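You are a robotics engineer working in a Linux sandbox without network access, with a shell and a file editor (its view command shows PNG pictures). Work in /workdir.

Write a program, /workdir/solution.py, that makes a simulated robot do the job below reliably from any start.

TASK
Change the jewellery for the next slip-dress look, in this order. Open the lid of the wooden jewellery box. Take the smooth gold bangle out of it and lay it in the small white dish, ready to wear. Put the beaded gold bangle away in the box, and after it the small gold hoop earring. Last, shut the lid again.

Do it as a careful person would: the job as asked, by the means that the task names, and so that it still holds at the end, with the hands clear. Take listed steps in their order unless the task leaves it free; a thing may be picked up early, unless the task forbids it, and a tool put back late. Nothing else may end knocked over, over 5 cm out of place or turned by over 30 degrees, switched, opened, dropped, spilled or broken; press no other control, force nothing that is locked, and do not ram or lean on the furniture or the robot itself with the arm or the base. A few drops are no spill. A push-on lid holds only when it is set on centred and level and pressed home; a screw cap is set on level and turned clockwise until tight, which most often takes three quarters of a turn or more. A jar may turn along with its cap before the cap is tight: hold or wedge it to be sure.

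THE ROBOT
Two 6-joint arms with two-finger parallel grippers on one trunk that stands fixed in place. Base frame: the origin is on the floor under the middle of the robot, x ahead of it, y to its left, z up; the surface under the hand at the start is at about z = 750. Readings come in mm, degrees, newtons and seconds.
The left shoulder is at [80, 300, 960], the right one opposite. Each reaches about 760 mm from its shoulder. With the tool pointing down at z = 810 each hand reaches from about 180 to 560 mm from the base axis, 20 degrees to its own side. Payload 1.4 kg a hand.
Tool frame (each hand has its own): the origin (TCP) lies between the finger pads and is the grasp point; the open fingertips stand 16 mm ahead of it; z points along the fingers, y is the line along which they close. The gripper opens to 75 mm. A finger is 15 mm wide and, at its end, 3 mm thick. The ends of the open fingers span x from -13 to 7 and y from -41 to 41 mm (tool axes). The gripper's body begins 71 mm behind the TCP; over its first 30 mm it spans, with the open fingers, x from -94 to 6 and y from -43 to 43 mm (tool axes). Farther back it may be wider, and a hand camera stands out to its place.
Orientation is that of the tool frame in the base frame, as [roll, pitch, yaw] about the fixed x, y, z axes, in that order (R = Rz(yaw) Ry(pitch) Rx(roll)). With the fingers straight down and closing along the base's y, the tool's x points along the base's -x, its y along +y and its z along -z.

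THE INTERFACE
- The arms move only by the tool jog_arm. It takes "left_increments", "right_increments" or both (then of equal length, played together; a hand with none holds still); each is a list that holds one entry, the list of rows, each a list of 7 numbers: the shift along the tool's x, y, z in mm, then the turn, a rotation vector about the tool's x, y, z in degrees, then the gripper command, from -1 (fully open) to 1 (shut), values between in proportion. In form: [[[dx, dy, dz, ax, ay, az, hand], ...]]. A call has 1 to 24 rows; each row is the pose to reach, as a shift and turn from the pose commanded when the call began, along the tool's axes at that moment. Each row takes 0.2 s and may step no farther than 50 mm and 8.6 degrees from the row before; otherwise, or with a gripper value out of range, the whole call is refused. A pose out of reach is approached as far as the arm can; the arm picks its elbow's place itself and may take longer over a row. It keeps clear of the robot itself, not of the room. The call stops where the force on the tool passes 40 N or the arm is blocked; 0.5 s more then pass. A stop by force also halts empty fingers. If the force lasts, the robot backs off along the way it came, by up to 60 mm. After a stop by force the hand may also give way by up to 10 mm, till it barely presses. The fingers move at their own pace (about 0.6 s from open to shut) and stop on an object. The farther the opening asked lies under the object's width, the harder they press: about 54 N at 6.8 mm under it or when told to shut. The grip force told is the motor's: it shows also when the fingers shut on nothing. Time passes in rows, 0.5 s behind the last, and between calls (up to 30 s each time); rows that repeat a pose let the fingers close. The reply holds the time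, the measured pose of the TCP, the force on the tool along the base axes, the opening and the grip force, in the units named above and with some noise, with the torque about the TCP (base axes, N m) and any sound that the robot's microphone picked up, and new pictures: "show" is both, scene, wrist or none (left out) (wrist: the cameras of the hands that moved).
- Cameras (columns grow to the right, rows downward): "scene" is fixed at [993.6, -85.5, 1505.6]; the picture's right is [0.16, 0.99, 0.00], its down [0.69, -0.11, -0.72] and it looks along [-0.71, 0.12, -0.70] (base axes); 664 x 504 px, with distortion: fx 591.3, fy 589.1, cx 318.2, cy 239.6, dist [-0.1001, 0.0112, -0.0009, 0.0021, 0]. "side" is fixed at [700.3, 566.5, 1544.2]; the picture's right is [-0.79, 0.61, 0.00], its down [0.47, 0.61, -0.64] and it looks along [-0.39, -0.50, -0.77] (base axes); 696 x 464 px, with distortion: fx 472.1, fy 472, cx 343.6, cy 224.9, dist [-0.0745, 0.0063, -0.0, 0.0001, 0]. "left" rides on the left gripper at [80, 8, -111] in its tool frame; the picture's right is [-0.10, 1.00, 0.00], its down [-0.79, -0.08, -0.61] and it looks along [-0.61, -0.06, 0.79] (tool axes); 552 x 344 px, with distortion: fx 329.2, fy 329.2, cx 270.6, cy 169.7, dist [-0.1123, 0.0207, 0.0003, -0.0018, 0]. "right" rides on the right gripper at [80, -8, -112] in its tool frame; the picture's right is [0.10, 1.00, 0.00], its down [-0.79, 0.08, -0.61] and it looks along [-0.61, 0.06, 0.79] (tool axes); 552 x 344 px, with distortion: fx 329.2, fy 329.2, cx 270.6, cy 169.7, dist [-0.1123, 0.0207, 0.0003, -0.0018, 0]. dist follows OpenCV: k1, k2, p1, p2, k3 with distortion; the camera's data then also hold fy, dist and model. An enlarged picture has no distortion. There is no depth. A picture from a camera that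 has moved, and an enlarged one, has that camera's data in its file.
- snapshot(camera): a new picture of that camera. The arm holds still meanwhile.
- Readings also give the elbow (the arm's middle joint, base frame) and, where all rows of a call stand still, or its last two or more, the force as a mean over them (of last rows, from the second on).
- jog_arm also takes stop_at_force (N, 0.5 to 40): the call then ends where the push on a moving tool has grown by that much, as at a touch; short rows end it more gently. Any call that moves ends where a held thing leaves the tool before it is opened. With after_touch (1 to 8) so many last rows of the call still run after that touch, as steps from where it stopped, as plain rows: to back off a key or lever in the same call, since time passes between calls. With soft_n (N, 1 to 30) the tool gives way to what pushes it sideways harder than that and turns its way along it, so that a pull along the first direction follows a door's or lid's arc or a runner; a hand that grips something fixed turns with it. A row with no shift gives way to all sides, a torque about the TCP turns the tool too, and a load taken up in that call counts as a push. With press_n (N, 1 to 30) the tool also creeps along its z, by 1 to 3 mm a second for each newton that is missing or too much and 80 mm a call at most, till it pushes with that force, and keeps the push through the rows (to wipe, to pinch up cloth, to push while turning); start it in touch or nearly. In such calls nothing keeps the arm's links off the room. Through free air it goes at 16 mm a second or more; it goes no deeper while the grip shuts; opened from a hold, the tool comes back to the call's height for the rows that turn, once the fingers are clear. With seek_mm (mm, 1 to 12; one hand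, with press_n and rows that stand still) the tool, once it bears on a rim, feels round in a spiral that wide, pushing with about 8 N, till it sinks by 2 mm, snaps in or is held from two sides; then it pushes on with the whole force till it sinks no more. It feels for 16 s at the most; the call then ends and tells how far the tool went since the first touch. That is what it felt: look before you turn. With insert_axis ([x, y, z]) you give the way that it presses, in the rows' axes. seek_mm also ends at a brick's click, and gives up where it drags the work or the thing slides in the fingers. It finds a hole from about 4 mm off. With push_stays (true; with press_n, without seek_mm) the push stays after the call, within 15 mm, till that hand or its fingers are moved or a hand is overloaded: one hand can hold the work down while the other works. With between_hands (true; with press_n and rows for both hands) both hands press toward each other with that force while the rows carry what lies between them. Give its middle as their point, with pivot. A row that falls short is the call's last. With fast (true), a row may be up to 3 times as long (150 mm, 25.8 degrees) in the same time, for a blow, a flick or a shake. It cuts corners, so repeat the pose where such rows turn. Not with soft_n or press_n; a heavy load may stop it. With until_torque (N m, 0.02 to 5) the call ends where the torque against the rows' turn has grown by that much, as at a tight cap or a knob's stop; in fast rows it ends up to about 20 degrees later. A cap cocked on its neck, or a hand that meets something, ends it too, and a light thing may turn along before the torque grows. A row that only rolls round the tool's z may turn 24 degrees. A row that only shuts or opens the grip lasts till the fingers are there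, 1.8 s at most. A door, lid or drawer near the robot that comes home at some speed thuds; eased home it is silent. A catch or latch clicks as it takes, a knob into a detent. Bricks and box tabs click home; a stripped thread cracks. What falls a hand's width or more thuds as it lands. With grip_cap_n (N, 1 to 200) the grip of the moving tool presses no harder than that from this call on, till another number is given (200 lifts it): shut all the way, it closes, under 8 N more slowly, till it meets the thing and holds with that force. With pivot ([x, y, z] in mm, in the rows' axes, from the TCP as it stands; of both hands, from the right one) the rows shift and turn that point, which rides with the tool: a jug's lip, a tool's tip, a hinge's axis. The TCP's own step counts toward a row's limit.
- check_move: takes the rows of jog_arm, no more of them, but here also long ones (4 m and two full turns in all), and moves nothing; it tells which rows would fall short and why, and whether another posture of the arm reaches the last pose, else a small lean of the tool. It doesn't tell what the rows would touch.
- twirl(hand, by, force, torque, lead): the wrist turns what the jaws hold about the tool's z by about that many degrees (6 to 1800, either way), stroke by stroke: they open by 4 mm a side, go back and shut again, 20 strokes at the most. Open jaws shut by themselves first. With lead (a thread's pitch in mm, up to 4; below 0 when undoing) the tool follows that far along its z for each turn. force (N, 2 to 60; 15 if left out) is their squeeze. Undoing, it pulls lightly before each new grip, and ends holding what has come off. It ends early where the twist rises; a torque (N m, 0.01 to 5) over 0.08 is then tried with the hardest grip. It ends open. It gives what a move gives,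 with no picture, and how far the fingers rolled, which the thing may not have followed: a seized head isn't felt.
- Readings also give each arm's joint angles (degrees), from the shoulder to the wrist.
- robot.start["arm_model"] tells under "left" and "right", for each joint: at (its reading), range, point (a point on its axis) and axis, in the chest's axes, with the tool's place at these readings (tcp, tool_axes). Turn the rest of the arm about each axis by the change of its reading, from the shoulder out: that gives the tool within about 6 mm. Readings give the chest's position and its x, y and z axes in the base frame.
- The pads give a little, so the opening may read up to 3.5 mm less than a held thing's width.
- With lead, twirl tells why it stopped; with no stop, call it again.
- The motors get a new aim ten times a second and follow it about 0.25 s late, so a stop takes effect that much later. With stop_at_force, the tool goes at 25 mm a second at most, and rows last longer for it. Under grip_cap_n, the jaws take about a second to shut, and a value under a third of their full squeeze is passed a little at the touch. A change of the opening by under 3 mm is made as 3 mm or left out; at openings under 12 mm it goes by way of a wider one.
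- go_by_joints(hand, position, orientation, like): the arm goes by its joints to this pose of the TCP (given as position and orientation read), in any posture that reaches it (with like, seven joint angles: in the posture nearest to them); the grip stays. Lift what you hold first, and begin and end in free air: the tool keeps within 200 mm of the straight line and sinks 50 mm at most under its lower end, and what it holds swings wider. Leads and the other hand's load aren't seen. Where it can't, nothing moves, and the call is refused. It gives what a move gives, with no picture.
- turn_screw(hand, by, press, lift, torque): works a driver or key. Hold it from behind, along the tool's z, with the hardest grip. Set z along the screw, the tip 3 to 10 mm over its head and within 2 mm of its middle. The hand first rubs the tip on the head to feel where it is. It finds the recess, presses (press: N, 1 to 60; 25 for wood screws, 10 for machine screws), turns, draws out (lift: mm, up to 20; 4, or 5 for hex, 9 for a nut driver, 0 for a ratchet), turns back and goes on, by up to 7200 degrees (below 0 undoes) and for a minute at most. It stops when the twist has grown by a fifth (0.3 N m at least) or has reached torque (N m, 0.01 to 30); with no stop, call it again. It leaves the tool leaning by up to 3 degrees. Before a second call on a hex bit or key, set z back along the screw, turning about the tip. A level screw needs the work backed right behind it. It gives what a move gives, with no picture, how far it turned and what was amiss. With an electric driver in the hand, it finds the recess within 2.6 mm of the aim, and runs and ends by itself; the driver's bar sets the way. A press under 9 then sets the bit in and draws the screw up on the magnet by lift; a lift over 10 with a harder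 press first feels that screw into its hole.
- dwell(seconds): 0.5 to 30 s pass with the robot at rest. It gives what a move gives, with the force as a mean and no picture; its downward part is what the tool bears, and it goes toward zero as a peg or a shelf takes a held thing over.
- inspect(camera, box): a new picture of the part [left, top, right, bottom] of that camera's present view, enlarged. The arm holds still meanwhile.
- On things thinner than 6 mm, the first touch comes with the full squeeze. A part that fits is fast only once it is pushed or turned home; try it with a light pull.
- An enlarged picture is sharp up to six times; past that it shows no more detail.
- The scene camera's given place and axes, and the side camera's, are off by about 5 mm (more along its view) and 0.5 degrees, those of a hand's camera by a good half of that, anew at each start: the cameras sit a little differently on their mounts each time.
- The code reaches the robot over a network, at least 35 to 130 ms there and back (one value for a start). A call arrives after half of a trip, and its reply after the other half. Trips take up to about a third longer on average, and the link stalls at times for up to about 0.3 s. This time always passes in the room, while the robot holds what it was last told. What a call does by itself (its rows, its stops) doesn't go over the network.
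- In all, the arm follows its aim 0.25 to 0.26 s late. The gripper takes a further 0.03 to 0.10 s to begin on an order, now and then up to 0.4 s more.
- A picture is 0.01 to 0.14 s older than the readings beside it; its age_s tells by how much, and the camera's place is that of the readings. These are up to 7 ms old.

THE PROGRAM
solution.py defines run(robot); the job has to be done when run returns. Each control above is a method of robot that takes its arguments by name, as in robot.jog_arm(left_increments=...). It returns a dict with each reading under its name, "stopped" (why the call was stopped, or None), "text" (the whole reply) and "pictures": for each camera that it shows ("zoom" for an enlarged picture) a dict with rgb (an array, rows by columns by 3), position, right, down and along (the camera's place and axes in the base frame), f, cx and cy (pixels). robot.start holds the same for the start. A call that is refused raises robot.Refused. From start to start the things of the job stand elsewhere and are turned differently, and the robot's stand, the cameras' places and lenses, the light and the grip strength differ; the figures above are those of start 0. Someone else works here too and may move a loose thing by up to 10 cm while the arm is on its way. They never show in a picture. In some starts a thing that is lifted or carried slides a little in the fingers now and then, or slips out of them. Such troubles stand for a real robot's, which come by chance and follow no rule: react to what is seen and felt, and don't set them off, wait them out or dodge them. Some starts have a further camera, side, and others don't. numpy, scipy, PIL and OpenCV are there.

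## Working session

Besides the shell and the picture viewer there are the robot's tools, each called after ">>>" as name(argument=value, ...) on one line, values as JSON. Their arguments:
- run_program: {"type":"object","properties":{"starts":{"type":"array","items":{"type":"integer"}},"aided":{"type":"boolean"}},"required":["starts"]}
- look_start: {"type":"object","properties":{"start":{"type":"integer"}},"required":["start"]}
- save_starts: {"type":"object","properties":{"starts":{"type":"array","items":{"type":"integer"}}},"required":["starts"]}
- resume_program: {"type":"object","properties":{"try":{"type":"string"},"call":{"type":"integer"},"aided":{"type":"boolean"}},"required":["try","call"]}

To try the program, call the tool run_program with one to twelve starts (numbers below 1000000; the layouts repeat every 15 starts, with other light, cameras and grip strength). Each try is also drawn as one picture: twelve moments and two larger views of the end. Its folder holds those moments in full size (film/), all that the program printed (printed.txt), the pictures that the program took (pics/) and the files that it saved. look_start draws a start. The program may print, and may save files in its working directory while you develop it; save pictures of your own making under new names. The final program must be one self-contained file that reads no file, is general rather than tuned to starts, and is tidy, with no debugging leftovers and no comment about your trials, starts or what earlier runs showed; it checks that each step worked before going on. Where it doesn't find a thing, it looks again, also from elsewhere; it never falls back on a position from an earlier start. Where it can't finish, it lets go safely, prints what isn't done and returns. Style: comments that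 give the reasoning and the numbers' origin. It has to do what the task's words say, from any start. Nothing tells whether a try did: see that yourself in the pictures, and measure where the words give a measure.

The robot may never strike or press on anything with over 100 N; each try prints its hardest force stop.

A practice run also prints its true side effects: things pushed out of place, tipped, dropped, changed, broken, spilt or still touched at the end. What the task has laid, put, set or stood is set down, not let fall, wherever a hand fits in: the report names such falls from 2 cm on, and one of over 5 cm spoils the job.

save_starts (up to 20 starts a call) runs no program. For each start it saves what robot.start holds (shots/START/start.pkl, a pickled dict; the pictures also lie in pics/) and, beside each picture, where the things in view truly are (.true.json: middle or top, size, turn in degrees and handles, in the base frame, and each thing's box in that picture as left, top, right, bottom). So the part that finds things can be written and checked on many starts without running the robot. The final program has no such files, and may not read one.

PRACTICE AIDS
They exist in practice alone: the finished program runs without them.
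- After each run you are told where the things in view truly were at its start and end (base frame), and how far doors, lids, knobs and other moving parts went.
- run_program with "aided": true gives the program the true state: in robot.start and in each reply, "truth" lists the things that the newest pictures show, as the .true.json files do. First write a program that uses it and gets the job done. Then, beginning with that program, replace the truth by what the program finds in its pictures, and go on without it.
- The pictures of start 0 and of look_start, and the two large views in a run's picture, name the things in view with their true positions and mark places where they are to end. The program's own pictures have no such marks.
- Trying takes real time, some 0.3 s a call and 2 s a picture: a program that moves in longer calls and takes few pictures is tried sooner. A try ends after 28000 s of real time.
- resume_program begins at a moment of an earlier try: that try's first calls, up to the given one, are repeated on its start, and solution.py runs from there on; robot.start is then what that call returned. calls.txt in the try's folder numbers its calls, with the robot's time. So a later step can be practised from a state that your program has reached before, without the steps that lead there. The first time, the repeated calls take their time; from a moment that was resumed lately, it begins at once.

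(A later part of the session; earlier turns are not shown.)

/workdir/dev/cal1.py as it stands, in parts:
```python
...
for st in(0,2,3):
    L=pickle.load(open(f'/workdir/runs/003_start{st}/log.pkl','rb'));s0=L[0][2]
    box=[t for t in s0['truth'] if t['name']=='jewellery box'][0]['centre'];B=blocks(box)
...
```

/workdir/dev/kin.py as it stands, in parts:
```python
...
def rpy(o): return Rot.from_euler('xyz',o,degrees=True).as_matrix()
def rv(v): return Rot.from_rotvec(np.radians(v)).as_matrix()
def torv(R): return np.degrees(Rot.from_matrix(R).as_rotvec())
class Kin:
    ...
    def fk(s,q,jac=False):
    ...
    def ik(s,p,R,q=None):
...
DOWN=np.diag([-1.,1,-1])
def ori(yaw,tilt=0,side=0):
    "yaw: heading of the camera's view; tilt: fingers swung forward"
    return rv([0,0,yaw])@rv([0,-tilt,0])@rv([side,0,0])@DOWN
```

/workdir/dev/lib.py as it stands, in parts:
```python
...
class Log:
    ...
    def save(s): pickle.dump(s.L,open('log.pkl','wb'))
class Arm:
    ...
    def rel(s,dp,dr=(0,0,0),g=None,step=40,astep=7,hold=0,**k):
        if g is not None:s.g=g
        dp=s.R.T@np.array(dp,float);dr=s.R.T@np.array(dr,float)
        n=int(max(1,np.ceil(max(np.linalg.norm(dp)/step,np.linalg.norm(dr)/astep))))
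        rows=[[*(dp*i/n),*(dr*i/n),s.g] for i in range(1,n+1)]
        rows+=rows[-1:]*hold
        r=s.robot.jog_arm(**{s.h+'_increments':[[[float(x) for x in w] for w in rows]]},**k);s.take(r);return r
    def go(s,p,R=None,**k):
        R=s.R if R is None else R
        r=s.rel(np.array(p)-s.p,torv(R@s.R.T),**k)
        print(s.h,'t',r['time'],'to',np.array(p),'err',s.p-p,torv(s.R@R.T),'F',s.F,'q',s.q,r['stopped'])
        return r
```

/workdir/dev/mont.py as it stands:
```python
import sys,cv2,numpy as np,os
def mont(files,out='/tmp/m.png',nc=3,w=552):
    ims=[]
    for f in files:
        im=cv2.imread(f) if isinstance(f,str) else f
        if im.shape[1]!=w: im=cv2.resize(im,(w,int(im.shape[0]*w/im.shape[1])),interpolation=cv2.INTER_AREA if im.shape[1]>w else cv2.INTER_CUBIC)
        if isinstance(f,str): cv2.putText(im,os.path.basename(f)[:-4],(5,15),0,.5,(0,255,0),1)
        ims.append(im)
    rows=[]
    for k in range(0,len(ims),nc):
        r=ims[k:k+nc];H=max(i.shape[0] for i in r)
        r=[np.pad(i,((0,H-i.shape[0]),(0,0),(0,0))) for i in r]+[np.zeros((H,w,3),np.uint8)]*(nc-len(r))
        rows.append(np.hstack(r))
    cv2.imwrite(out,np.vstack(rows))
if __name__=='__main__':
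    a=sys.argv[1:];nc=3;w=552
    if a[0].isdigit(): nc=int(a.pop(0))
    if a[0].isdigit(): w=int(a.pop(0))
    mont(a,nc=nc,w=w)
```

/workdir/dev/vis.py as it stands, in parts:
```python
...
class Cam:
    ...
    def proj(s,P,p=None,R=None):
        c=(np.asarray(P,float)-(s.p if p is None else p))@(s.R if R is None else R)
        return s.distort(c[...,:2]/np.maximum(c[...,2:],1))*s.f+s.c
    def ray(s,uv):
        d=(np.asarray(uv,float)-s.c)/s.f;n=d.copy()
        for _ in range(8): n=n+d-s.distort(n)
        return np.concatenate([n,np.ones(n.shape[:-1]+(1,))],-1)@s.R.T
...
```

View /tmp/m.png

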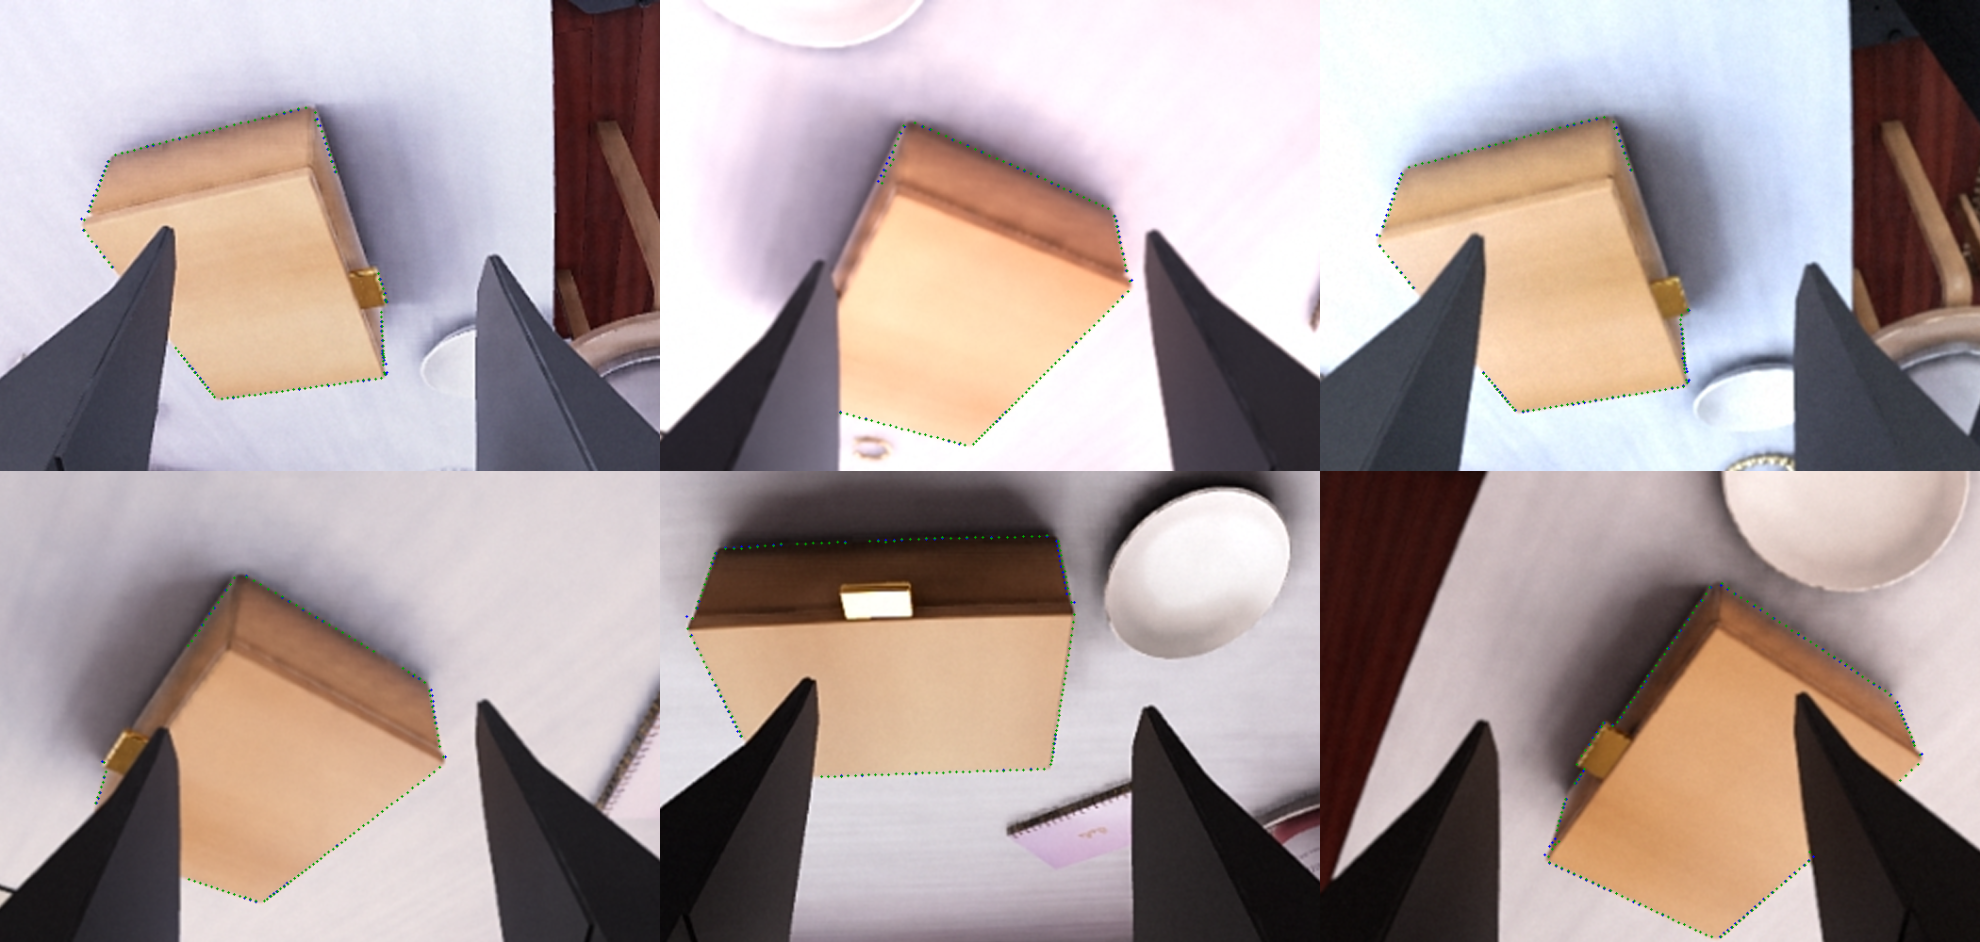

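```bash
cd /workdir; cat > dev/cal2.py <<'E'
import sys,pickle; sys.path.insert(0,'/workdir/dev')
from vis import *
from scipy.optimize import least_squares
np.set_printoptions(precision=2,suppress=True,linewidth=170)
out=pickle.load(open('/tmp/cal.pkl','rb'))
def axes(K,q):
    p,R,J,P=K.fk(q,True);return J[3:].T,P,p,R
def grav(A,P,p,R):
    ms=[(1,1.5,(P[1]+P[2])/2),(2,1.,(P[2]+P[3])/2),(3,.47,P[4]),(4,.4,P[5]),(5,.7,p+R@[-40,0,-110])]
    return np.array([sum(A[i]@np.cross(c-P[i],[0,0,-9.81*m])/1000 for j,m,c in ms if j>=i) for i in range(6)])
def true(v,x):
    dq=x[:6]+x[6:12]*v['tau']+x[12:18]*v['sg']
    p,R=v['p0']+v['R0']@x[18:21],v['R0']@rv(x[21:24])
    for i in range(5,-1,-1):
        Ri=rv(v['A'][i]*dq[i]);p=v['P'][i]+Ri@(p-v['P'][i]);R=Ri@R
    Rb=rv(x[27:30]);return v['P'][0]+Rb@(p-v['P'][0])+x[24:27],Rb@R
for key,V in out.items():
    K=Kin(V[0]['s0'],key[1]);V=[v for v in V if len(v['m']['r'])>90 and np.median(abs(v['m']['r']))<.3]
    e=[]
    for v in V:
        v['A'],v['P'],p,R=axes(K,v['q']);v['tau']=grav(v['A'],v['P'],p,R);v['sg']=np.sign(v['q']-v['qprev']);e.append(np.r_[p-v['tcp'],torv(R@v['R'].T)])
    print(key,len(V),'fk-read',np.abs(e).max(0),'tau',np.mean([v['tau'] for v in V],0))
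    for name,sig in (('off+cam',[4]*6+[0]*12+[3]*3+[.3]*3+[0]*6),('+grav',[4]*6+[1]*6+[0]*6+[3]*3+[.3]*3+[0]*6),('+backlash',[4]*6+[1]*6+[1]*6+[3]*3+[.3]*3+[0]*6),('+base',[4]*6+[1]*6+[1]*6+[3]*3+[.3]*3+[5]*3+[1]*3)):
        sig=np.array(sig,float);k=sig>0
        def full(y): x=np.zeros(30);x[k]=y*sig[k];return x
        def res(y):
            x=full(y);return np.concatenate([((v['cam'].proj(v['m']['P'],*true(v,x))-v['m']['uv'])*v['m']['n']).sum(1) for v in V]+[y*1.5])
        s=least_squares(res,np.zeros(k.sum()),loss='soft_l1',f_scale=1,max_nfev=25);x=full(s.x)
        print('  %-10s rms %.2f'%(name,1.48*np.median(abs(s.fun))),'off',x[:6],*(['grav',x[6:12]] if sig[6] else []),*(['bl',x[12:18]] if sig[12] else []),'cam',x[18:24],*(['base',x[24:]] if sig[24] else []))
E
time python3 dev/cal2.py
```

```text
(0, 'right') 16 fk-read [0.42 0.51 0.6  0.11 0.11 0.09] tau [ 0.    9.28  5.47  0.38 -0.04  0.  ]
  off+cam    rms 0.92 off [ 0.38  0.34 -0.79  0.14  0.82  3.06] cam [-2.89 -2.45 -7.78 -0.88 -0.04  0.04]
  +grav      rms 0.68 off [ 0.44 -2.16  2.9  -1.82  0.94  2.88] grav [ 0.    0.1  -0.18 -0.27  0.32  0.24] cam [-2.92  3.5  -7.38  0.09 -0.    0.12]
  +backlash  rms 0.54 off [ 0.49 -2.3   1.89 -1.33  1.03  2.85] grav [-0.    0.12 -0.11 -0.22  1.77  0.19] bl [-0.09  0.03  0.09  0.03  0.09 -0.  ] cam [-1.19  3.21 -6.45  0.39 -0.34 -0.07]
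  +base      rms 0.44 off [ 0.65 -1.06  1.45 -1.22  0.99  3.14] grav [-0.    0.01 -0.32  0.4   0.37  0.14] bl [-0.16 -0.01 -0.03 -0.08 -0.02  0.03] cam [-1.24  1.04 -5.08 -0.13 -0.28 -0.07] base [-4.94 -4.65  6.29 -0.89  1.27  0.04]
(0, 'left') 17 fk-read [0.38 0.63 0.7  0.08 0.1  0.09] tau [ 0.   10.72  5.59  0.52 -0.01 -0.  ]
  off+cam    rms 1.52 off [-0.66  0.58 -0.19  1.27 -0.3  -2.77] cam [-1.91  2.17 -1.43  0.43  0.14  0.29]
  +grav      rms 1.36 off [-0.64  3.72  1.51  1.49 -0.28 -2.69] grav [-0.   -0.13 -0.43 -1.06 -3.33  0.52] cam [-1.52  6.6  -9.74 -0.02  0.07  0.28]
  +backlash  rms 0.77 off [-0.84  2.54 -0.78  2.01 -0.56 -3.36] grav [-0.   -0.06 -0.16 -0.26 -0.66  0.11] bl [-0.12 -0.08  0.02 -0.03  0.08 -0.04] cam [-1.43  2.86 -5.24  0.25  0.12  0.12]
  +base      rms 0.67 off [-0.37  5.18 -1.9   0.99 -0.67 -3.04] grav [-0.   -0.15 -0.07  0.15  0.47  0.01] bl [-0.12 -0.08  0.01 -0.02  0.03 -0.03] cam [-3.95 -0.39  0.64  0.33  0.48  0.26] base [-2.35  8.1  11.6  -0.28 -0.53  0.02]
(2, 'right') 20 fk-read [0.62 0.36 0.56 0.09 0.12 0.12] tau [ 0.    8.08  5.31  0.26 -0.04  0.  ]
  off+cam    rms 1.18 off [-0.89 -0.97  1.45  0.17 -0.07  0.6 ] cam [-0.53  1.89  0.34  0.35 -0.22 -0.06]
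  +grav      rms 0.90 off [-0.78  1.04  4.15  1.87  0.11  0.6 ] grav [-0.   -0.09 -1.02  2.17 -0.24  0.48] cam [-0.46 -5.85  2.47 -0.49 -0.11  0.  ]
  +backlash  rms 0.71 off [-0.8   1.59  1.8   1.74  0.13  0.72] grav [-0.   -0.08 -0.57  1.23 -0.19  0.26] bl [-0.17 -0.09 -0.09 -0.12 -0.04  0.01] cam [ 0.   -2.59 -0.97 -0.42 -0.17 -0.16]
  +base      rms 0.56 off [ 0.25  0.87  1.37  1.41 -0.02  1.53] grav [-0.   -0.06 -0.38  1.15  0.34  0.27] bl [-0.17 -0.04 -0.04 -0.08 -0.07 -0.02] cam [ 0.47 -3.69  0.5  -0.49 -0.09 -0.1 ] base [ 4.81 -6.5   5.28 -0.57  0.35  0.02]
(2, 'left') 22 fk-read [0.63 0.55 0.67 0.08 0.08 0.14] tau [0.   9.74 5.62 0.59 0.   0.  ]
  off+cam    rms 0.78 off [ 0.66  0.26 -0.15 -0.76  1.26  5.35] cam [  0.21  -6.31 -12.84  -1.35   0.04  -0.01]
  +grav      rms 0.61 off [ 0.57 -1.3   2.75 -1.97  1.13  5.24] grav [-0.    0.07 -0.24  0.1  -0.    0.1 ] cam [ -0.07  -1.45 -12.17  -0.62   0.07  -0.  ]
  +backlash  rms 0.54 off [ 0.55 -1.78  2.99 -1.9   1.08  5.22] grav [ 0.    0.09 -0.26  0.06  0.89 -0.01] bl [-0.02 -0.03  0.01 -0.01  0.03 -0.17] cam [ -0.63  -1.83 -10.91  -0.55   0.16   0.04]
  +base      rms 0.46 off [ 0.67  0.52 -0.25 -2.51  1.01  5.34] grav [-0.   -0.06  0.01  0.05 -0.78 -0.01] bl [-0.08 -0.03  0.01  0.01 -0.02 -0.07] cam [-1.69 -1.22 -7.1  -0.38  0.26  0.1 ] base [-7.08 11.54  8.2   1.06  0.69 -0.04]
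(3, 'right') 22 fk-read [0.56 0.47 0.51 0.12 0.11 0.12] tau [ 0.    9.67  5.53  0.46 -0.05  0.  ]
  off+cam    rms 0.69 off [-0.49 -0.3   0.95 -0.67 -0.9  -3.19] cam [-0.42  5.83  0.78 -0.15  0.32  0.1 ]
  +grav      rms 0.65 off [-0.48 -0.07  2.71 -0.99 -0.88 -3.11] grav [ 0.    0.01 -0.31  0.16 -0.83  0.05] cam [-0.97  8.37 -0.97  0.02  0.43  0.13]
  +backlash  rms 0.54 off [-0.4   0.1   1.75 -0.75 -0.72 -3.02] grav [-0.    0.01 -0.18 -0.07  0.08  0.02] bl [-0.12 -0.01  0.03  0.01 -0.02  0.03] cam [ 0.5   8.71 -1.65 -0.04  0.18  0.06]
  +base      rms 0.53 off [-0.31 -0.45  1.87 -0.85 -0.75 -2.89] grav [-0.    0.01 -0.21  0.16  0.09  0.  ] bl [-0.12 -0.01  0.03  0.01 -0.03  0.04] cam [ 0.65  7.15 -0.17 -0.17  0.19  0.05] base [-0.61 -0.8   3.51 -0.63  0.53 -0.02]
(3, 'left') 22 fk-read [0.43 0.41 0.65 0.13 0.11 0.11] tau [ 0.    9.44  5.54  0.51 -0.04 -0.  ]
  off+cam    rms 1.13 off [ 0.35 -0.79  1.45  0.22  2.77  0.87] cam [ 0.84  5.62 -4.85  0.9  -0.11 -0.07]
  +grav      rms 1.00 off [0.14 2.27 0.55 0.87 2.48 0.8 ] grav [ 0.   -0.1  -0.14 -0.28 -3.17 -0.28] cam [  1.1    8.66 -12.25   0.43  -0.1   -0.14]
  +backlash  rms 0.78 off [0.14 2.17 0.18 0.98 2.48 0.83] grav [-0.   -0.08 -0.09 -0.34 -2.34 -0.15] bl [-0.15 -0.07  0.    0.02 -0.07 -0.02] cam [  0.22   7.63 -12.14   0.22   0.04   0.07]
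  +base      rms 0.60 off [ 0.86 -0.73  0.86  1.2   2.33  1.53] grav [-0.   -0.06 -0.13 -0.34 -2.98  0.12] bl [-0.11 -0.09 -0.04 -0.   -0.    0.  ] cam [  0.01   5.55 -12.64  -0.22  -0.02  -0.03] base [ 5.28  3.74  2.46  2.11  1.53 -0.05]
real	0m23.303s
user	0m43.412s
sys	0m0.198s
```

```bash
cd /workdir; cat > solution.py <<'E'
import sys; sys.path.insert(0,'/workdir/dev')
from lib import *
def run(robot):
    robot=Log(robot)
    try:
        R=Arm(robot,'right');L=Arm(robot,'left')
        robot.inspect(camera='right',box=[140,100,240,162])
        robot.inspect(camera='right',box=[315,115,415,177])
        for i in range(2): R.go([400,-40,900],ori(0,0))
        for i in range(2): L.go([400,120,900],ori(-90,45))
        r=robot.snapshot(camera='left')
        from vis import Cam
        c=Cam(r['pictures']['left']);u,v=c.proj(R.p+[20,0,25])
        robot.inspect(camera='left',box=[int(u-130),int(v-90),int(u+130),int(v+80)])
        u,v=c.proj(R.p+[0,35,0])
        robot.inspect(camera='left',box=[int(u-60),int(v-50),int(u+60),int(v+30)])
        for g in (-.5,0,.5,1):
            r=R.rel([0,0,0],g=g,hold=3);print(g,r['right_opening'])
            robot.snapshot(camera='right')
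        robot.inspect(camera='right',box=[225,105,325,167])
    finally: robot.save()
E
```

```text
(no output)
```

>>> run_program(starts=[3], aided=true)

```text
start 3: the program ran to its end; ended at 14 s after 18 calls; force stops 0; side effects: none; picture: runs/004_start3/film.png
truly, at the start (base frame, mm): jewellery box lid middle [479.0, -10.0, 804.0], turned to -0.0 degrees (shut 0.0, open 105.0); trinket dish top [439.0, 145.0, 754.0], turned 4.0 degrees; beaded bangle middle [410.0, 299.0, 755.0], turned 33.0 degrees; hoop earring middle [387.0, -201.0, 752.0], turned -95.0 degrees; notebook cover middle [440.0, -373.0, 757.0], turned to 0.0 degrees (shut 178.0, open 0.0); trinket dish middle [439.0, 145.0, 759.0], turned 4.0 degrees; green pen middle [463.0, -464.0, 763.0], turned -1.0 degrees; ribbon marker middle [305.0, -446.0, 733.0]; open notebook middle [440.0, -525.0, 755.0], turned 0.0 degrees; jewellery box middle [480.0, -10.0, 775.0], turned 0.0 degrees; scented candle middle [718.0, 347.0, 806.0], turned -40.0 degrees; soft leather tie belt middle [757.0, -312.0, 768.0], its own corners [[744.0, -328.0, 779.0], [769.0, -297.0, 776.0], [762.0, -293.0, 754.0], [737.0, -323.0, 754.0]], 8% lying open; spiral notepad middle [713.0, 134.0, 754.0], turned -55.0 degrees; scented candle middle [762.0, 442.0, 806.0], turned 0.0 degrees; round tray middle [775.0, 388.0, 757.0], turned 0.0 degrees; scented candle middle [815.0, 368.0, 800.0], turned -75.0 degrees
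truly, at the end (base frame, mm): jewellery box lid middle [479.0, -10.0, 804.0], turned to -0.0 degrees (shut 0.0, open 105.0); trinket dish top [439.0, 145.0, 754.0], turned 4.0 degrees; beaded bangle middle [410.0, 299.0, 755.0], turned 33.0 degrees; hoop earring middle [387.0, -201.0, 752.0], turned -95.0 degrees; trinket dish middle [439.0, 145.0, 759.0], turned 4.0 degrees; jewellery box middle [480.0, -10.0, 775.0], turned 0.0 degrees; spiral notepad middle [713.0, 134.0, 754.0], turned -55.0 degrees; notebook cover middle [440.0, -373.0, 757.0], turned to 0.0 degrees (shut 178.0, open 0.0); scented candle middle [718.0, 347.0, 806.0], turned -40.0 degrees; ribbon marker middle [305.0, -446.0, 733.0]; green pen middle [463.0, -464.0, 763.0], turned -1.0 degrees
truly, parts that move: jewellery box lid turns from 0 (shut) to 105 (open) degrees: -0 at the start, -0 to -0 on the way, -0 at the end; notebook cover turns from 178 (shut) to 0 (open) degrees: 0 at the start, 0 to 0 on the way, 0 at the end
right t 2.1 to [400 -40 900] err [-0.9  0.3  3.2] [ 0.3 -0.1  0.4] F [-9.6 -6.6 -1.6] q [34.1 46.1 57.7 76.  89.8 33.7] None
right t 2.9 to [400 -40 900] err [-0.5  0.7  0.4] [-0.   0.3  0. ] F [-8.9 -6.4 -2.6] q [34.2 46.8 57.  76.4 89.9 34.1] None
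left t 6.5 to [400 120 900] err [0.  3.1 0.7] [ 0.5 -0.1  0.8] F [-3.2  0.5  0. ] q [ 15.2  16.8 108.2  39.9  47.6 -68.2] None
left t 7.2 to [400 120 900] err [ 0.4  0.  -0.3] [-0.2 -0.2 -0.2] F [-3.1  0.1 -1.2] q [ 15.3  17.4 107.9  39.9  46.8 -69.1] None
-0.5 56.2
0 37.8
0.5 19.1
1 0.0
```

```bash
cd /workdir/runs; d=$(ls -d 0* | tail -1); python3 ../dev/mont.py $(ls $d/pics/*.png | grep -v 000_ | grep -v left)
```

```text
(no output)
```

View /tmp/m.png

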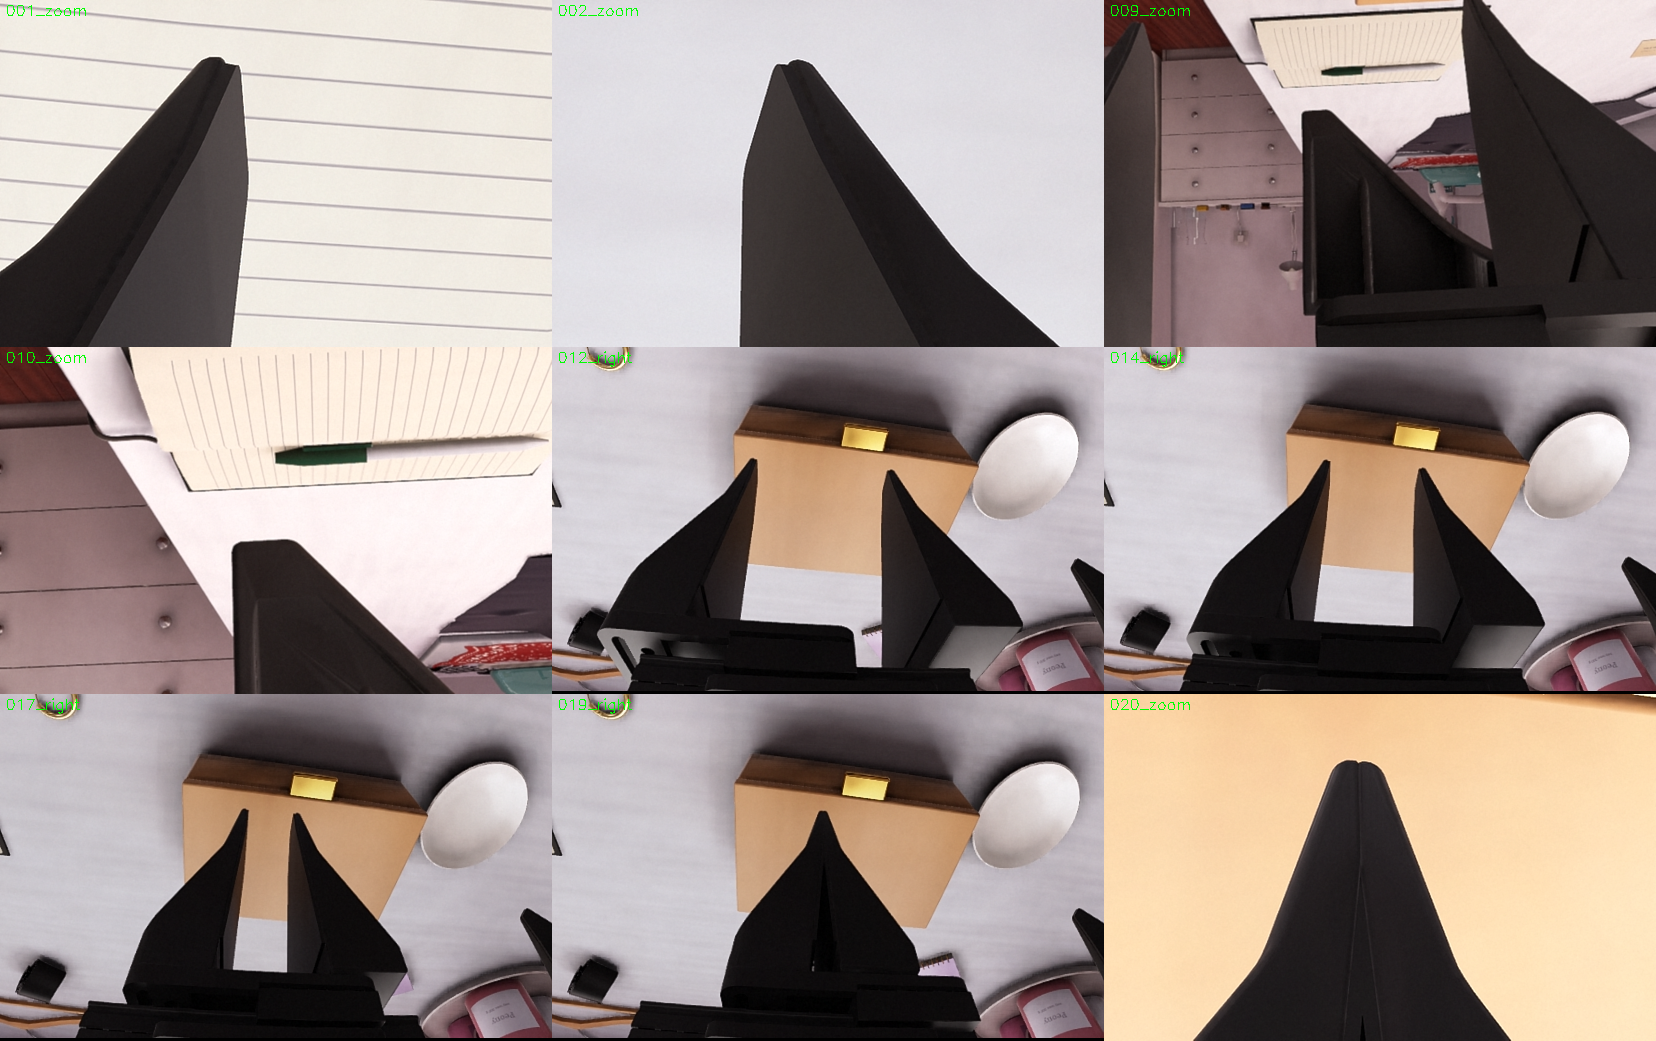

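```bash
cd /workdir; cat >> dev/vis.py <<'E'
def tip_px(gray,guess):
    u,v=np.round(guess).astype(int)
    win=gray[v-28:v+32,u-34:u+34].astype(float)
    lo=np.percentile(win,4);hi=np.percentile(win,75)
    n,lab=cv2.connectedComponents((win<(lo+hi)/2).astype(np.uint8))
    k=np.bincount(lab[-1][lab[-1]>0]).argmax();ys,xs=np.nonzero(lab==k)
    y=ys.min();x=int(xs[ys<=y+2].mean())
    u,v=u-34+x,v-28+y
    w=gray[v-4:v+10,u-12:u+13].astype(float)
    hi=np.median(w[:3]);lo=np.percentile(w,4)
    d=np.clip((hi-w)/(hi-lo),0,1);d[d<.12]=0
    rows=d.sum(1);cum=np.cumsum(rows);part=np.clip((40-(cum-rows))/np.maximum(rows,1e-6),0,1)
    d=d*part[:,None];yy,xx=np.mgrid[:14,:25]
    return np.array([(d*xx).sum()/d.sum()+u-12,(d*yy).sum()/d.sum()+v-4])
def tips(cam,gray,p,R,opening,t=(5.,1.,14.)):
    P=np.array([p+R@[t[0],s*(opening/2+t[1]),t[2]] for s in(-1,1)])
    uv=np.array([tip_px(gray,g) for g in cam.proj(P)])
    d=cam.ray(uv);d/=np.linalg.norm(d,axis=1)[:,None]
    M=[np.eye(3)-np.outer(a,a) for a in d]
    c=np.linalg.solve(sum(M),sum(m@x for m,x in zip(M,P)))
    return R.T@(c-cam.p),np.linalg.norm(M[0]@(c-P[0])),uv
E
cat > /tmp/a.py <<'E'
import sys,pickle; sys.path.insert(0,'/workdir/dev')
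from vis import *
np.set_printoptions(precision=2,suppress=True,linewidth=150)
L=pickle.load(open('/workdir/runs/004_start3/log.pkl','rb'))
for i,(n,k,o) in enumerate(L):
    if n=='snapshot' and k['camera']=='right':
        r=L[i-1][2];cam=Cam(o['pictures']['right'])
        if r['right_opening']>10: print(r['right_opening'],*[tips(cam,cam.rgb.max(-1),np.array(r['right_position']),rpy(r['right_orientation']),r['right_opening'],(5,d,14))[0] for d in (.5,1,1.5)])
E=[]
for i in range(20):
    s=pickle.load(open(f'/workdir/shots/{i}/start.pkl','rb'))
    for h in('left','right'):
        cam=Cam(s['pictures'][h]);R=rpy(s[h+'_orientation']);p=cam.p-R@[80,7.85 if h=='left' else -7.85,-111.85]
        e,r,uv=tips(cam,cam.rgb.max(-1),p,R,75.1);E.append(e)
        if i<8:print(i,h,e,round(r,2))
print(np.median(E,0),np.std(E,0))
E
python3 /tmp/a.py
```

```text
56.2 [-9.33  1.43  7.01] [-8.18  1.32  4.93] [-7.04  1.21  2.86]
37.8 [-11.     1.97   9.99] [-9.35  1.81  7.02] [-7.71  1.65  4.04]
19.1 [-13.68   2.41  15.51] [-10.64   2.1   10.02] [-7.61  1.8   4.53]
0 left [-1.61 -1.25  4.9 ] 0.39
0 right [-1.76 -1.78  1.94] 0.24
1 left [-2.85  0.94  0.55] 0.12
1 right [-2.86 -1.09  1.61] 0.43
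2 left [ 0.18 -0.2   0.03] 0.04
2 right [-16.63   4.7   19.04] 5.71
3 left [-0.86 -0.11 -1.37] 0.1
3 right [-8.16  1.47  4.66] 0.2
4 left [-7.03  3.55 10.68] 5.29
4 right [-0.25  1.24  3.14] 0.01
5 left [0.01 3.12 0.2 ] 0.06
5 right [-1.31 -1.15  2.36] 0.01
6 left [ 3.18  1.03 -0.38] 0.02
6 right [-3.84  1.41  6.36] 0.02
7 left [-5.04 -3.17  7.77] 0.6
7 right [-0.85 -0.99 -2.96] 0.04
[-1.64  0.44  2.43] [4.04 2.03 4.64]
```

```bash
cd /workdir; sed -i 's/t=(5.,1.,14.)/t=(5.,1.5,14.)/' dev/vis.py; sed -i "s/if i<8:print(i,h,e,round(r,2))/E.pop() if r>1 else 0/; s/np.median(E,0)/np.mean(E,0),len(E)/" /tmp/a.py; python3 /tmp/a.py | tail -1; cat > dev/cal2.py <<'E'
import sys,pickle; sys.path.insert(0,'/workdir/dev')
from vis import *
from scipy.optimize import least_squares
np.set_printoptions(precision=2,suppress=True,linewidth=190)
out=pickle.load(open('/tmp/cal.pkl','rb'))
def axes(K,q):
    p,R,J,P=K.fk(q,True);return J[3:].T,P,p,R
def grav(A,P,p,R):
    ms=[(1,1.5,(P[1]+P[2])/2),(2,1.,(P[2]+P[3])/2),(3,.47,P[4]),(4,.4,P[5]),(5,.7,p+R@[-40,0,-110])]
    return np.array([sum(A[i]@np.cross(c-P[i],[0,0,-9.81*m])/1000 for j,m,c in ms if j>=i) for i in range(6)])
def true(v,x,tcp=False):
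    dq=x[:6]+x[6:12]*v['tau']+x[12:18]*v['sg']
    Rt=v['R']@rv(x[33:36])@v['R'].T;t=v['tcp']+v['R']@x[30:33]
    p,R=t+Rt@(v['p0']+v['R']@v['e']-v['tcp']),Rt@v['R0']@rv(x[21:24])
    if tcp:p=t
    for i in range(5,-1,-1):
        Ri=rv(v['A'][i]*dq[i]);p=v['P'][i]+Ri@(p-v['P'][i]);R=Ri@R
    Rb=rv(x[27:30]);return v['P'][0]+Rb@(p-v['P'][0])+x[24:27],Rb@R
for key,V in out.items():
    K=Kin(V[0]['s0'],key[1]);V=[v for v in V if len(v['m']['r'])>90 and np.median(abs(v['m']['r']))<.3]
    g=np.sort([v['cam'].rgb.max(-1) for v in V],0)[-4];v=V[0];c=Cam(v['s0']['pictures'][key[1]]);R=rpy(v['s0'][key[1]+'_orientation'])
    e,r,_=tips(c,g,c.p-R@[80,7.85 if key[1]=='left' else -7.85,-111.85],R,75.1)
    for v in V:
        v['A'],v['P'],p,R=axes(K,v['q']);v['tau']=grav(v['A'],v['P'],p,R);v['sg']=np.sign(v['q']-v['qprev']);v['e']=e
    print(key,len(V),'cam',e,round(r,2))
    for name,(o,g,b,bs,tl) in (('off',(4,0,0,0,0)),('off,g,bl',(4,.3,.3,0,0)),('+tool',(4,.3,.3,0,1)),('+base',(4,.3,.3,1,0)),('all',(2,.3,.3,1,1))):
        sig=np.array([o]*6+[g]*6+[b]*6+[0]*3+[.3]*3+[5*bs]*3+[bs]*3+[3*tl]*3+[3*tl]*3,float);k=sig>0
        def full(y): x=np.zeros(36);x[k]=y*sig[k];return x
        def res(y):
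            x=full(y);return np.concatenate([((v['cam'].proj(v['m']['P'],*true(v,x))-v['m']['uv'])*v['m']['n']).sum(1) for v in V]+[y*3])
        s=least_squares(res,np.zeros(k.sum()),loss='huber',f_scale=3,max_nfev=12);x=full(s.x)
        print('  %-8s %.2f'%(name,1.48*np.median(abs(s.fun))),'off',x[:6],*(['g',x[7:10],'bl',x[12:18]] if name=='all' else []),*(['base',x[24:30]] if bs else []),*(['tool',x[30:]] if tl else []))
    E=np.array([true(v,x,True)[0]-v['tcp'] for v in V]);print('   tcp err',E.mean(0),E.std(0))
E
time python3 dev/cal2.py
```

```text
[-0.42 -0.04  0.33] 35 [2.41 1.57 2.84]
(0, 'right') 16 cam [-0.69 -2.    0.55] 0.07
  off      1.42 off [ 0.46 -0.38 -1.43  1.25  0.66  3.25]
  off,g,bl 0.57 off [ 0.58 -4.33  1.93 -0.91  1.07  3.11]
  +tool    0.57 off [ 0.48 -1.93  1.98 -1.47  1.02  1.82] tool [ 2.5   0.52 -9.24  0.27  0.38  1.21]
  +base    0.52 off [ 0.73 -0.43  0.25 -1.92  0.96  3.37] base [-7.6  -6.28 11.57 -0.58  0.28  0.05]
  all      0.45 off [ 0.53 -0.72  0.44 -1.19  0.95  1.34] g [ 0.02 -0.13  0.02] bl [-0.14 -0.   -0.01 -0.08 -0.    0.03] base [-5.11 -4.69  3.32 -0.69  0.72  0.13] tool [ 1.94  1.18 -7.31  0.22  0.08  1.89]
   tcp err [-4.22  1.6   8.08] [1.07 1.95 0.97]
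(0, 'left') 17 cam [-0.66 -1.14  3.43] 0.34
  off      1.51 off [-0.67  0.02 -0.33  1.72 -0.3  -3.16]
  off,g,bl 0.95 off [-0.77  0.05 -2.12  2.41 -0.46 -3.41]
  +tool    0.86 off [-0.83  2.01 -0.79  2.13 -0.53 -2.83] tool [ 2.24  0.65 -6.79 -0.13  0.21  0.6 ]
  +base    0.79 off [-0.44  3.96 -2.01  1.17 -0.54 -2.55] base [-3.59  6.67  9.24 -0.21 -0.55  0.03]
  all      0.75 off [-0.46  4.08 -1.24  1.24 -0.6  -1.31] g [-0.11 -0.15  0.12] bl [-0.12 -0.09 -0.   -0.05  0.05 -0.06] base [-2.84  5.66  7.1  -0.14 -0.38  0.11] tool [ 1.49  0.37 -3.78 -0.46  0.31  1.81]
   tcp err [-1.2   8.82  1.13] [1.28 1.09 0.53]
(2, 'right') 20 cam [-1.28 -0.63  4.48] 0.09
  off      1.32 off [-0.76 -1.98  1.93  0.09 -0.04  1.17]
  off,g,bl 0.85 off [-0.81 -0.36  2.42  1.78  0.05  0.98]
  +tool    0.73 off [-0.84  1.48  0.91  1.62  0.12  1.45] tool [ 2.98 -0.27 -4.7   0.24 -0.48 -0.79]
  +base    0.71 off [ 0.38  2.21  0.53  0.9  -0.11  1.9 ] base [ 1.79 -8.98  7.21 -0.03 -0.94  0.02]
  all      0.58 off [ 0.18  0.61  0.58  1.23 -0.04  1.1 ] g [-0.04 -0.17  0.78] bl [-0.17 -0.04 -0.04 -0.09 -0.07  0.  ] base [ 4.82 -6.14  4.52 -0.64  0.34  0.04] tool [ 2.9   1.05 -3.87  0.1  -0.5   0.38]
   tcp err [-2.77 -6.82  4.81] [1.02 1.48 1.31]
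(2, 'left') 22 cam [ 1.11 -0.05 -1.53] 0.02
  off      1.77 off [ 0.43 -1.75  1.36 -0.95  1.17  6.43]
  off,g,bl 0.74 off [ 0.44 -5.62  5.24 -2.88  0.91  5.15]
  +tool    0.58 off [ 0.6  -1.18  2.41 -1.78  1.16  3.23] tool [ 6.23 -0.73 -8.5   0.01 -0.7  -2.07]
  +base    0.53 off [ 0.56  1.26 -0.43 -3.2   0.96  5.39] base [-11.35  15.01   9.27   0.33   0.07  -0.03]
  all      0.46 off [ 0.64  0.32  0.01 -2.52  0.99  2.54] g [-0.04  0.01  0.13] bl [-0.07 -0.03  0.01  0.   -0.01 -0.07] base [-5.91 11.65  7.93  0.78  0.5  -0.16] tool [ 3.54 -2.81 -2.37 -0.32 -0.37 -2.9 ]
   tcp err [-7.69  2.03  3.82] [1.05 2.03 0.48]
(3, 'right') 22 cam [-7.2   1.3   2.92] 0.22
  off      1.06 off [-0.46 -1.25  1.13 -0.34 -1.02 -2.99]
  off,g,bl 0.69 off [-0.3  -2.66  2.4  -0.67 -0.6  -2.91]
  +tool    0.57 off [-0.41 -0.16  1.61 -0.76 -0.72 -1.65] tool [ 1.35 -0.65 -9.22 -0.16  0.   -1.45]
  +base    0.59 off [-0.33 -0.71  1.36 -1.37 -0.73 -2.77] base [-3.56 -1.7   8.86 -0.56  0.   -0.02]
  all      0.57 off [-0.3  -0.71  1.33 -0.78 -0.76 -0.84] g [ 0.02 -0.09  0.  ] bl [-0.13 -0.01  0.04  0.02 -0.04  0.03] base [-1.08 -0.74  1.85 -0.62  0.41 -0.07] tool [ 1.23 -1.01 -7.77 -0.19 -0.07 -2.15]
   tcp err [-2.69 -3.21  3.99] [1.45 0.92 0.7 ]
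(3, 'left') 22 cam [ 0.09  0.02 -3.01] 0.11
  off      1.09 off [ 0.38 -1.27  1.72  0.17  2.77  0.86]
  off,g,bl 0.90 off [ 0.32 -0.96  1.45  0.79  2.66  0.81]
  +tool    0.83 off [0.22 0.92 0.62 0.91 2.56 0.75] tool [ 1.77  0.28 -6.14 -0.13  0.33 -0.03]
  +base    0.79 off [ 0.8   1.26 -0.41  0.26  2.38  1.39] base [-0.87  6.19 10.51  1.05  0.03 -0.05]
  all      0.69 off [0.69 0.22 0.42 0.78 2.35 0.47] g [-0.05 -0.05  0.26] bl [-0.11 -0.08 -0.03  0.    0.    0.  ] base [ 3.01  3.72  7.43  1.44  0.51 -0.17] tool [ 2.77 -0.47 -3.17 -0.01 -0.06 -1.  ]
   tcp err [-2.71  7.4   1.7 ] [0.84 1.63 1.72]
real	0m26.105s
user	0m47.385s
sys	0m0.354s
```

```bash
cd /workdir; cat > dev/cal3.py <<'E'
import sys,pickle; sys.path.insert(0,'/workdir/dev')
src=open('/workdir/dev/cal2.py').read().split('for key,V in out.items')[0];exec(src)
names=['body front','body side','body back','bottom','lid front','lid side','lid back','lid top','lid bottom','px']
def dP(v):
    P=v['m']['P']-[v['box'][0],v['box'][1],750];b=v['m']['I']//12;D=np.zeros((9,len(P),3));c=np.isclose
    D[0,(b==0)&c(P[:,0],-60),0]=-1;k=(b==0)&c(abs(P[:,1]),85);D[1,k,1]=np.sign(P[k,1]);D[2,(b==0)&c(P[:,0],60),0]=1;D[3,c(P[:,2],0),2]=-1
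    D[4,(b==1)&c(P[:,0],-62),0]=-1;k=(b==1)&c(abs(P[:,1]),87);D[5,k,1]=np.sign(P[k,1]);D[6,(b==1)&c(P[:,0],60),0]=1;D[7,(b==1)&c(P[:,2],58),2]=1;D[8,(b==1)&c(P[:,2],50),2]=-1
    return D
S=[]
for key,V in out.items():
    K=Kin(V[0]['s0'],key[1]);V=[v for v in V if len(v['m']['r'])>90 and np.median(abs(v['m']['r']))<.3]
    g=np.sort([v['cam'].rgb.max(-1) for v in V],0)[-4];v=V[0];c=Cam(v['s0']['pictures'][key[1]]);R=rpy(v['s0'][key[1]+'_orientation'])
    e,r,_=tips(c,g,c.p-R@[80,7.85 if key[1]=='left' else -7.85,-111.85],R,75.1)
    for v in V:
        v['A'],v['P'],p,R=axes(K,v['q']);v['tau']=grav(v['A'],v['P'],p,R);v['sg']=np.sign(v['q']-v['qprev']);v['e']=e;v['D']=dP(v)
    S.append(V)
def res(V,x,d): return np.concatenate([(((v['cam'].proj(v['m']['P']+np.tensordot(d[:9],v['D'],1),*true(v,x))-v['m']['uv'])*v['m']['n']).sum(1)+d[9])[v['m']['I']<24] for v in V])
for name,(o,g,b,bs,tl) in (('off,g,bl',(4,.3,.3,0,0)),('+tool',(4,.3,.3,0,1)),('+base',(4,.3,.3,1,0))):
    sig=np.array([o]*6+[g]*6+[b]*6+[0]*3+[.3]*3+[5*bs]*3+[bs]*3+[3*tl]*3+[3*tl]*3,float)
    X=np.zeros((6,36));d=np.zeros(10)
    for it in range(6):
        N=6*36+10;H=np.zeros((N,N));G=np.zeros(N);rm=[]
        for i,V in enumerate(S):
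            r=res(V,X[i]*sig,d);J=np.array([(res(V,(X[i]+e*.01)*sig,d)-r)/.01 if e@sig else r*0 for e in np.eye(36)]+[(res(V,X[i]*sig,d+e*.01)-r)/.01 for e in np.eye(10)]).T
            w=1/(1+(r/(1.5 if it>1 else 30))**2);ix=np.r_[i*36:i*36+36,N-10:N];H[np.ix_(ix,ix)]+=J.T@(J*w[:,None]);G[ix]+=J.T@(w*r);rm.append(1.48*np.median(abs(r)))
        y=np.r_[X.ravel(),d];y=y-np.linalg.solve(H+9*np.eye(N),G+9*y);X=y[:-10].reshape(6,36);d=y[-10:]
    print(name,np.array(rm),dict(zip(names,d.round(2).tolist())))
    for i,V in enumerate(S):
        x=X[i]*sig;E=np.array([true(v,x,True)[0]-v['tcp'] for v in V])
        print('  off',x[:6],'g',x[7:10],*(['base',x[24:30]] if bs else []),*(['tool',x[30:]] if tl else []),'tcp',E.mean(0))
E
time python3 dev/cal3.py
```

```text
off,g,bl [0.44 0.64 0.66 0.53 0.42 0.63] {'body front': 0.23, 'body side': -1.57, 'body back': -3.25, 'bottom': -0.15, 'lid front': -1.0, 'lid side': -2.36, 'lid back': -2.37, 'lid top': -0.99, 'lid bottom': 0.94, 'px': -0.13}
  off [ 0.65 -2.56  1.18 -1.37  1.04  3.14] g [0.15 0.06 0.01] tcp [-1.93  2.94  0.88]
  off [-0.74  2.57 -2.    2.51 -0.56 -3.19] g [-0.06 -0.04  0.12] tcp [ 1.9   6.66 -4.32]
  off [-0.65  1.16 -0.74  1.34  0.16  0.93] g [-0.03  0.03  0.66] tcp [-1.68 -5.16 -2.14]
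  off [ 0.58 -2.68  2.11 -2.08  1.07  5.47] g [ 0.14 -0.01  0.16] tcp [-4.03 -3.13 -0.03]
  off [-0.29 -0.02  0.17 -0.22 -0.75 -2.92] g [0.03 0.02 0.3 ] tcp [ 0.   -2.25 -2.91]
  off [ 0.24  1.54 -1.27  1.43  2.49  1.03] g [-0.04  0.1   0.22] tcp [ 0.7   5.98 -4.45]
+tool [0.41 0.63 0.62 0.43 0.35 0.64] {'body front': 0.71, 'body side': -0.79, 'body back': -2.53, 'bottom': 0.08, 'lid front': -0.43, 'lid side': -1.55, 'lid back': -1.56, 'lid top': -0.39, 'lid bottom': 0.71, 'px': -0.47}
  off [ 0.61 -1.46  1.54 -1.54  1.06  1.89] g [ 0.11 -0.04 -0.29] tool [ 1.05  0.15 -6.46  0.16  0.    1.25] tcp [-2.14  2.52  3.25]
  off [-0.78  2.4  -1.9   2.24 -0.62 -2.35] g [-0.05 -0.   -0.01] tool [ 0.16  0.02 -3.7  -0.48  0.21  0.98] tcp [ 1.09  6.76 -2.  ]
  off [-0.69  1.3  -0.42  1.27  0.15  1.46] g [-0.04 -0.02  0.54] tool [ 0.35 -0.41 -2.79  0.21 -0.36 -0.64] tcp [-2.03 -5.34  0.12]
  off [ 0.62 -1.01  1.5  -1.65  1.12  3.72] g [ 0.07 -0.06 -0.15] tool [ 3.62 -1.49 -4.82 -0.21 -0.58 -1.69] tcp [-5.73 -1.81  0.81]
  off [-0.3   0.55  0.59 -0.41 -0.73 -1.53] g [ 0.01 -0.05  0.03] tool [ 0.01 -0.83 -5.46 -0.09 -0.26 -1.45] tcp [-0.49 -1.99 -0.33]
  off [ 0.25  1.17 -0.81  1.16  2.53  0.68] g [-0.03  0.09  0.18] tool [-0.48 -0.38 -2.41 -0.3   0.32 -0.2 ] tcp [ 0.21  6.18 -1.98]
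+base [0.36 0.56 0.43 0.38 0.37 0.42] {'body front': -0.69, 'body side': -1.47, 'body back': -2.0, 'bottom': -0.57, 'lid front': -1.78, 'lid side': -2.29, 'lid back': -0.88, 'lid top': -0.47, 'lid bottom': 0.79, 'px': -0.15}
  off [ 0.59 -0.85 -0.24 -1.51  0.96  3.27] g [0.05 0.12 0.09] base [-4.8  -2.38  3.62 -0.73  0.08  0.04] tcp [-2.52  3.62  1.28]
  off [-0.54  4.05 -1.73  1.96 -0.67 -2.79] g [-0.1 -0.1  0.1] base [-0.74  1.55  3.94  0.32 -1.01  0.01] tcp [ 1.16  5.66 -3.9 ]
  off [ 0.05 -0.85  0.26  0.75 -0.03  1.49] g [0.06 0.16 0.5 ] base [ 7.39 -1.72  1.81 -0.7  -0.3   0.01] tcp [-0.84 -4.83 -0.93]
  off [ 0.43 -0.17 -0.46 -2.04  1.    5.53] g [0.02 0.12 0.17] base [-6.83  5.7   1.03  0.61 -0.41 -0.04] tcp [-5.58 -2.87 -0.48]
  off [-0.35 -0.03 -0.01 -0.39 -0.84 -2.87] g [0.02 0.05 0.34] base [-1.05  0.65  0.65 -0.61 -0.35 -0.01] tcp [-0.43 -1.36 -2.39]
  off [ 0.67  0.45 -0.7   1.42  2.25  1.5 ] g [-0.    0.1   0.28] base [ 4.71  0.85 -0.48  0.92 -0.65 -0.06] tcp [ 0.81  5.13 -3.86]
real	0m17.930s
user	0m28.150s
sys	0m0.258s
```

```bash
cd /workdir; cat > dev/fric.py <<'E'
import sys,pickle; sys.path.insert(0,'/workdir/dev')
from kin import *
np.set_printoptions(precision=2,suppress=True,linewidth=190)
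import matplotlib; matplotlib.use('Agg'); import matplotlib.pyplot as plt
fig,ax=plt.subplots(2,6,figsize=(19,7))
for st in(0,2,3):
    L=pickle.load(open(f'/workdir/runs/003_start{st}/log.pkl','rb'));s0=L[0][2]
    for h in('right','left'):
        K=Kin(s0,h);p=np.array(s0[h+'_position']);R=DOWN;q=K.at;D=[]
        for n,k,o in L:
            if n=='jog_arm' and h+'_increments' in k:
                rows=np.array(k[h+'_increments'][0]);w=rows[-1];w2=rows[-4] if len(rows)>3 else w*0
                qb=K.ik(p+R@w2[:3],R@rv(w2[3:6]),q)[0]
                p=p+R@w[:3];R=R@rv(w[3:6]);qc=K.ik(p,R,q)[0]
                qm=K.ik(np.array(o[h+'_position']),rpy(o[h+'_orientation']),qc)[0]
                D.append(np.r_[qc-qb,qc-qm,np.array(o[h+'_position'])-p,torv(rpy(o[h+'_orientation'])@R.T)]);q=qm
        D=np.array(D);print(st,h,'mean',D[:,12:].mean(0),'sd',D[:,12:].std(0))
        for j in range(6): ax[int(h=='left'),j].plot(D[:,j],D[:,6+j],'.');ax[int(h=='left'),j].grid(True)
plt.tight_layout();plt.savefig('/tmp/m.png',dpi=80)
E
python3 dev/fric.py
```

```text
Traceback (most recent call last):
  File "/workdir/dev/fric.py", line 4, in <module>
    import matplotlib; matplotlib.use('Agg'); import matplotlib.pyplot as plt
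    ^^^^^^^^^^^^^^^^^
ModuleNotFoundError: No module named 'matplotlib'
```

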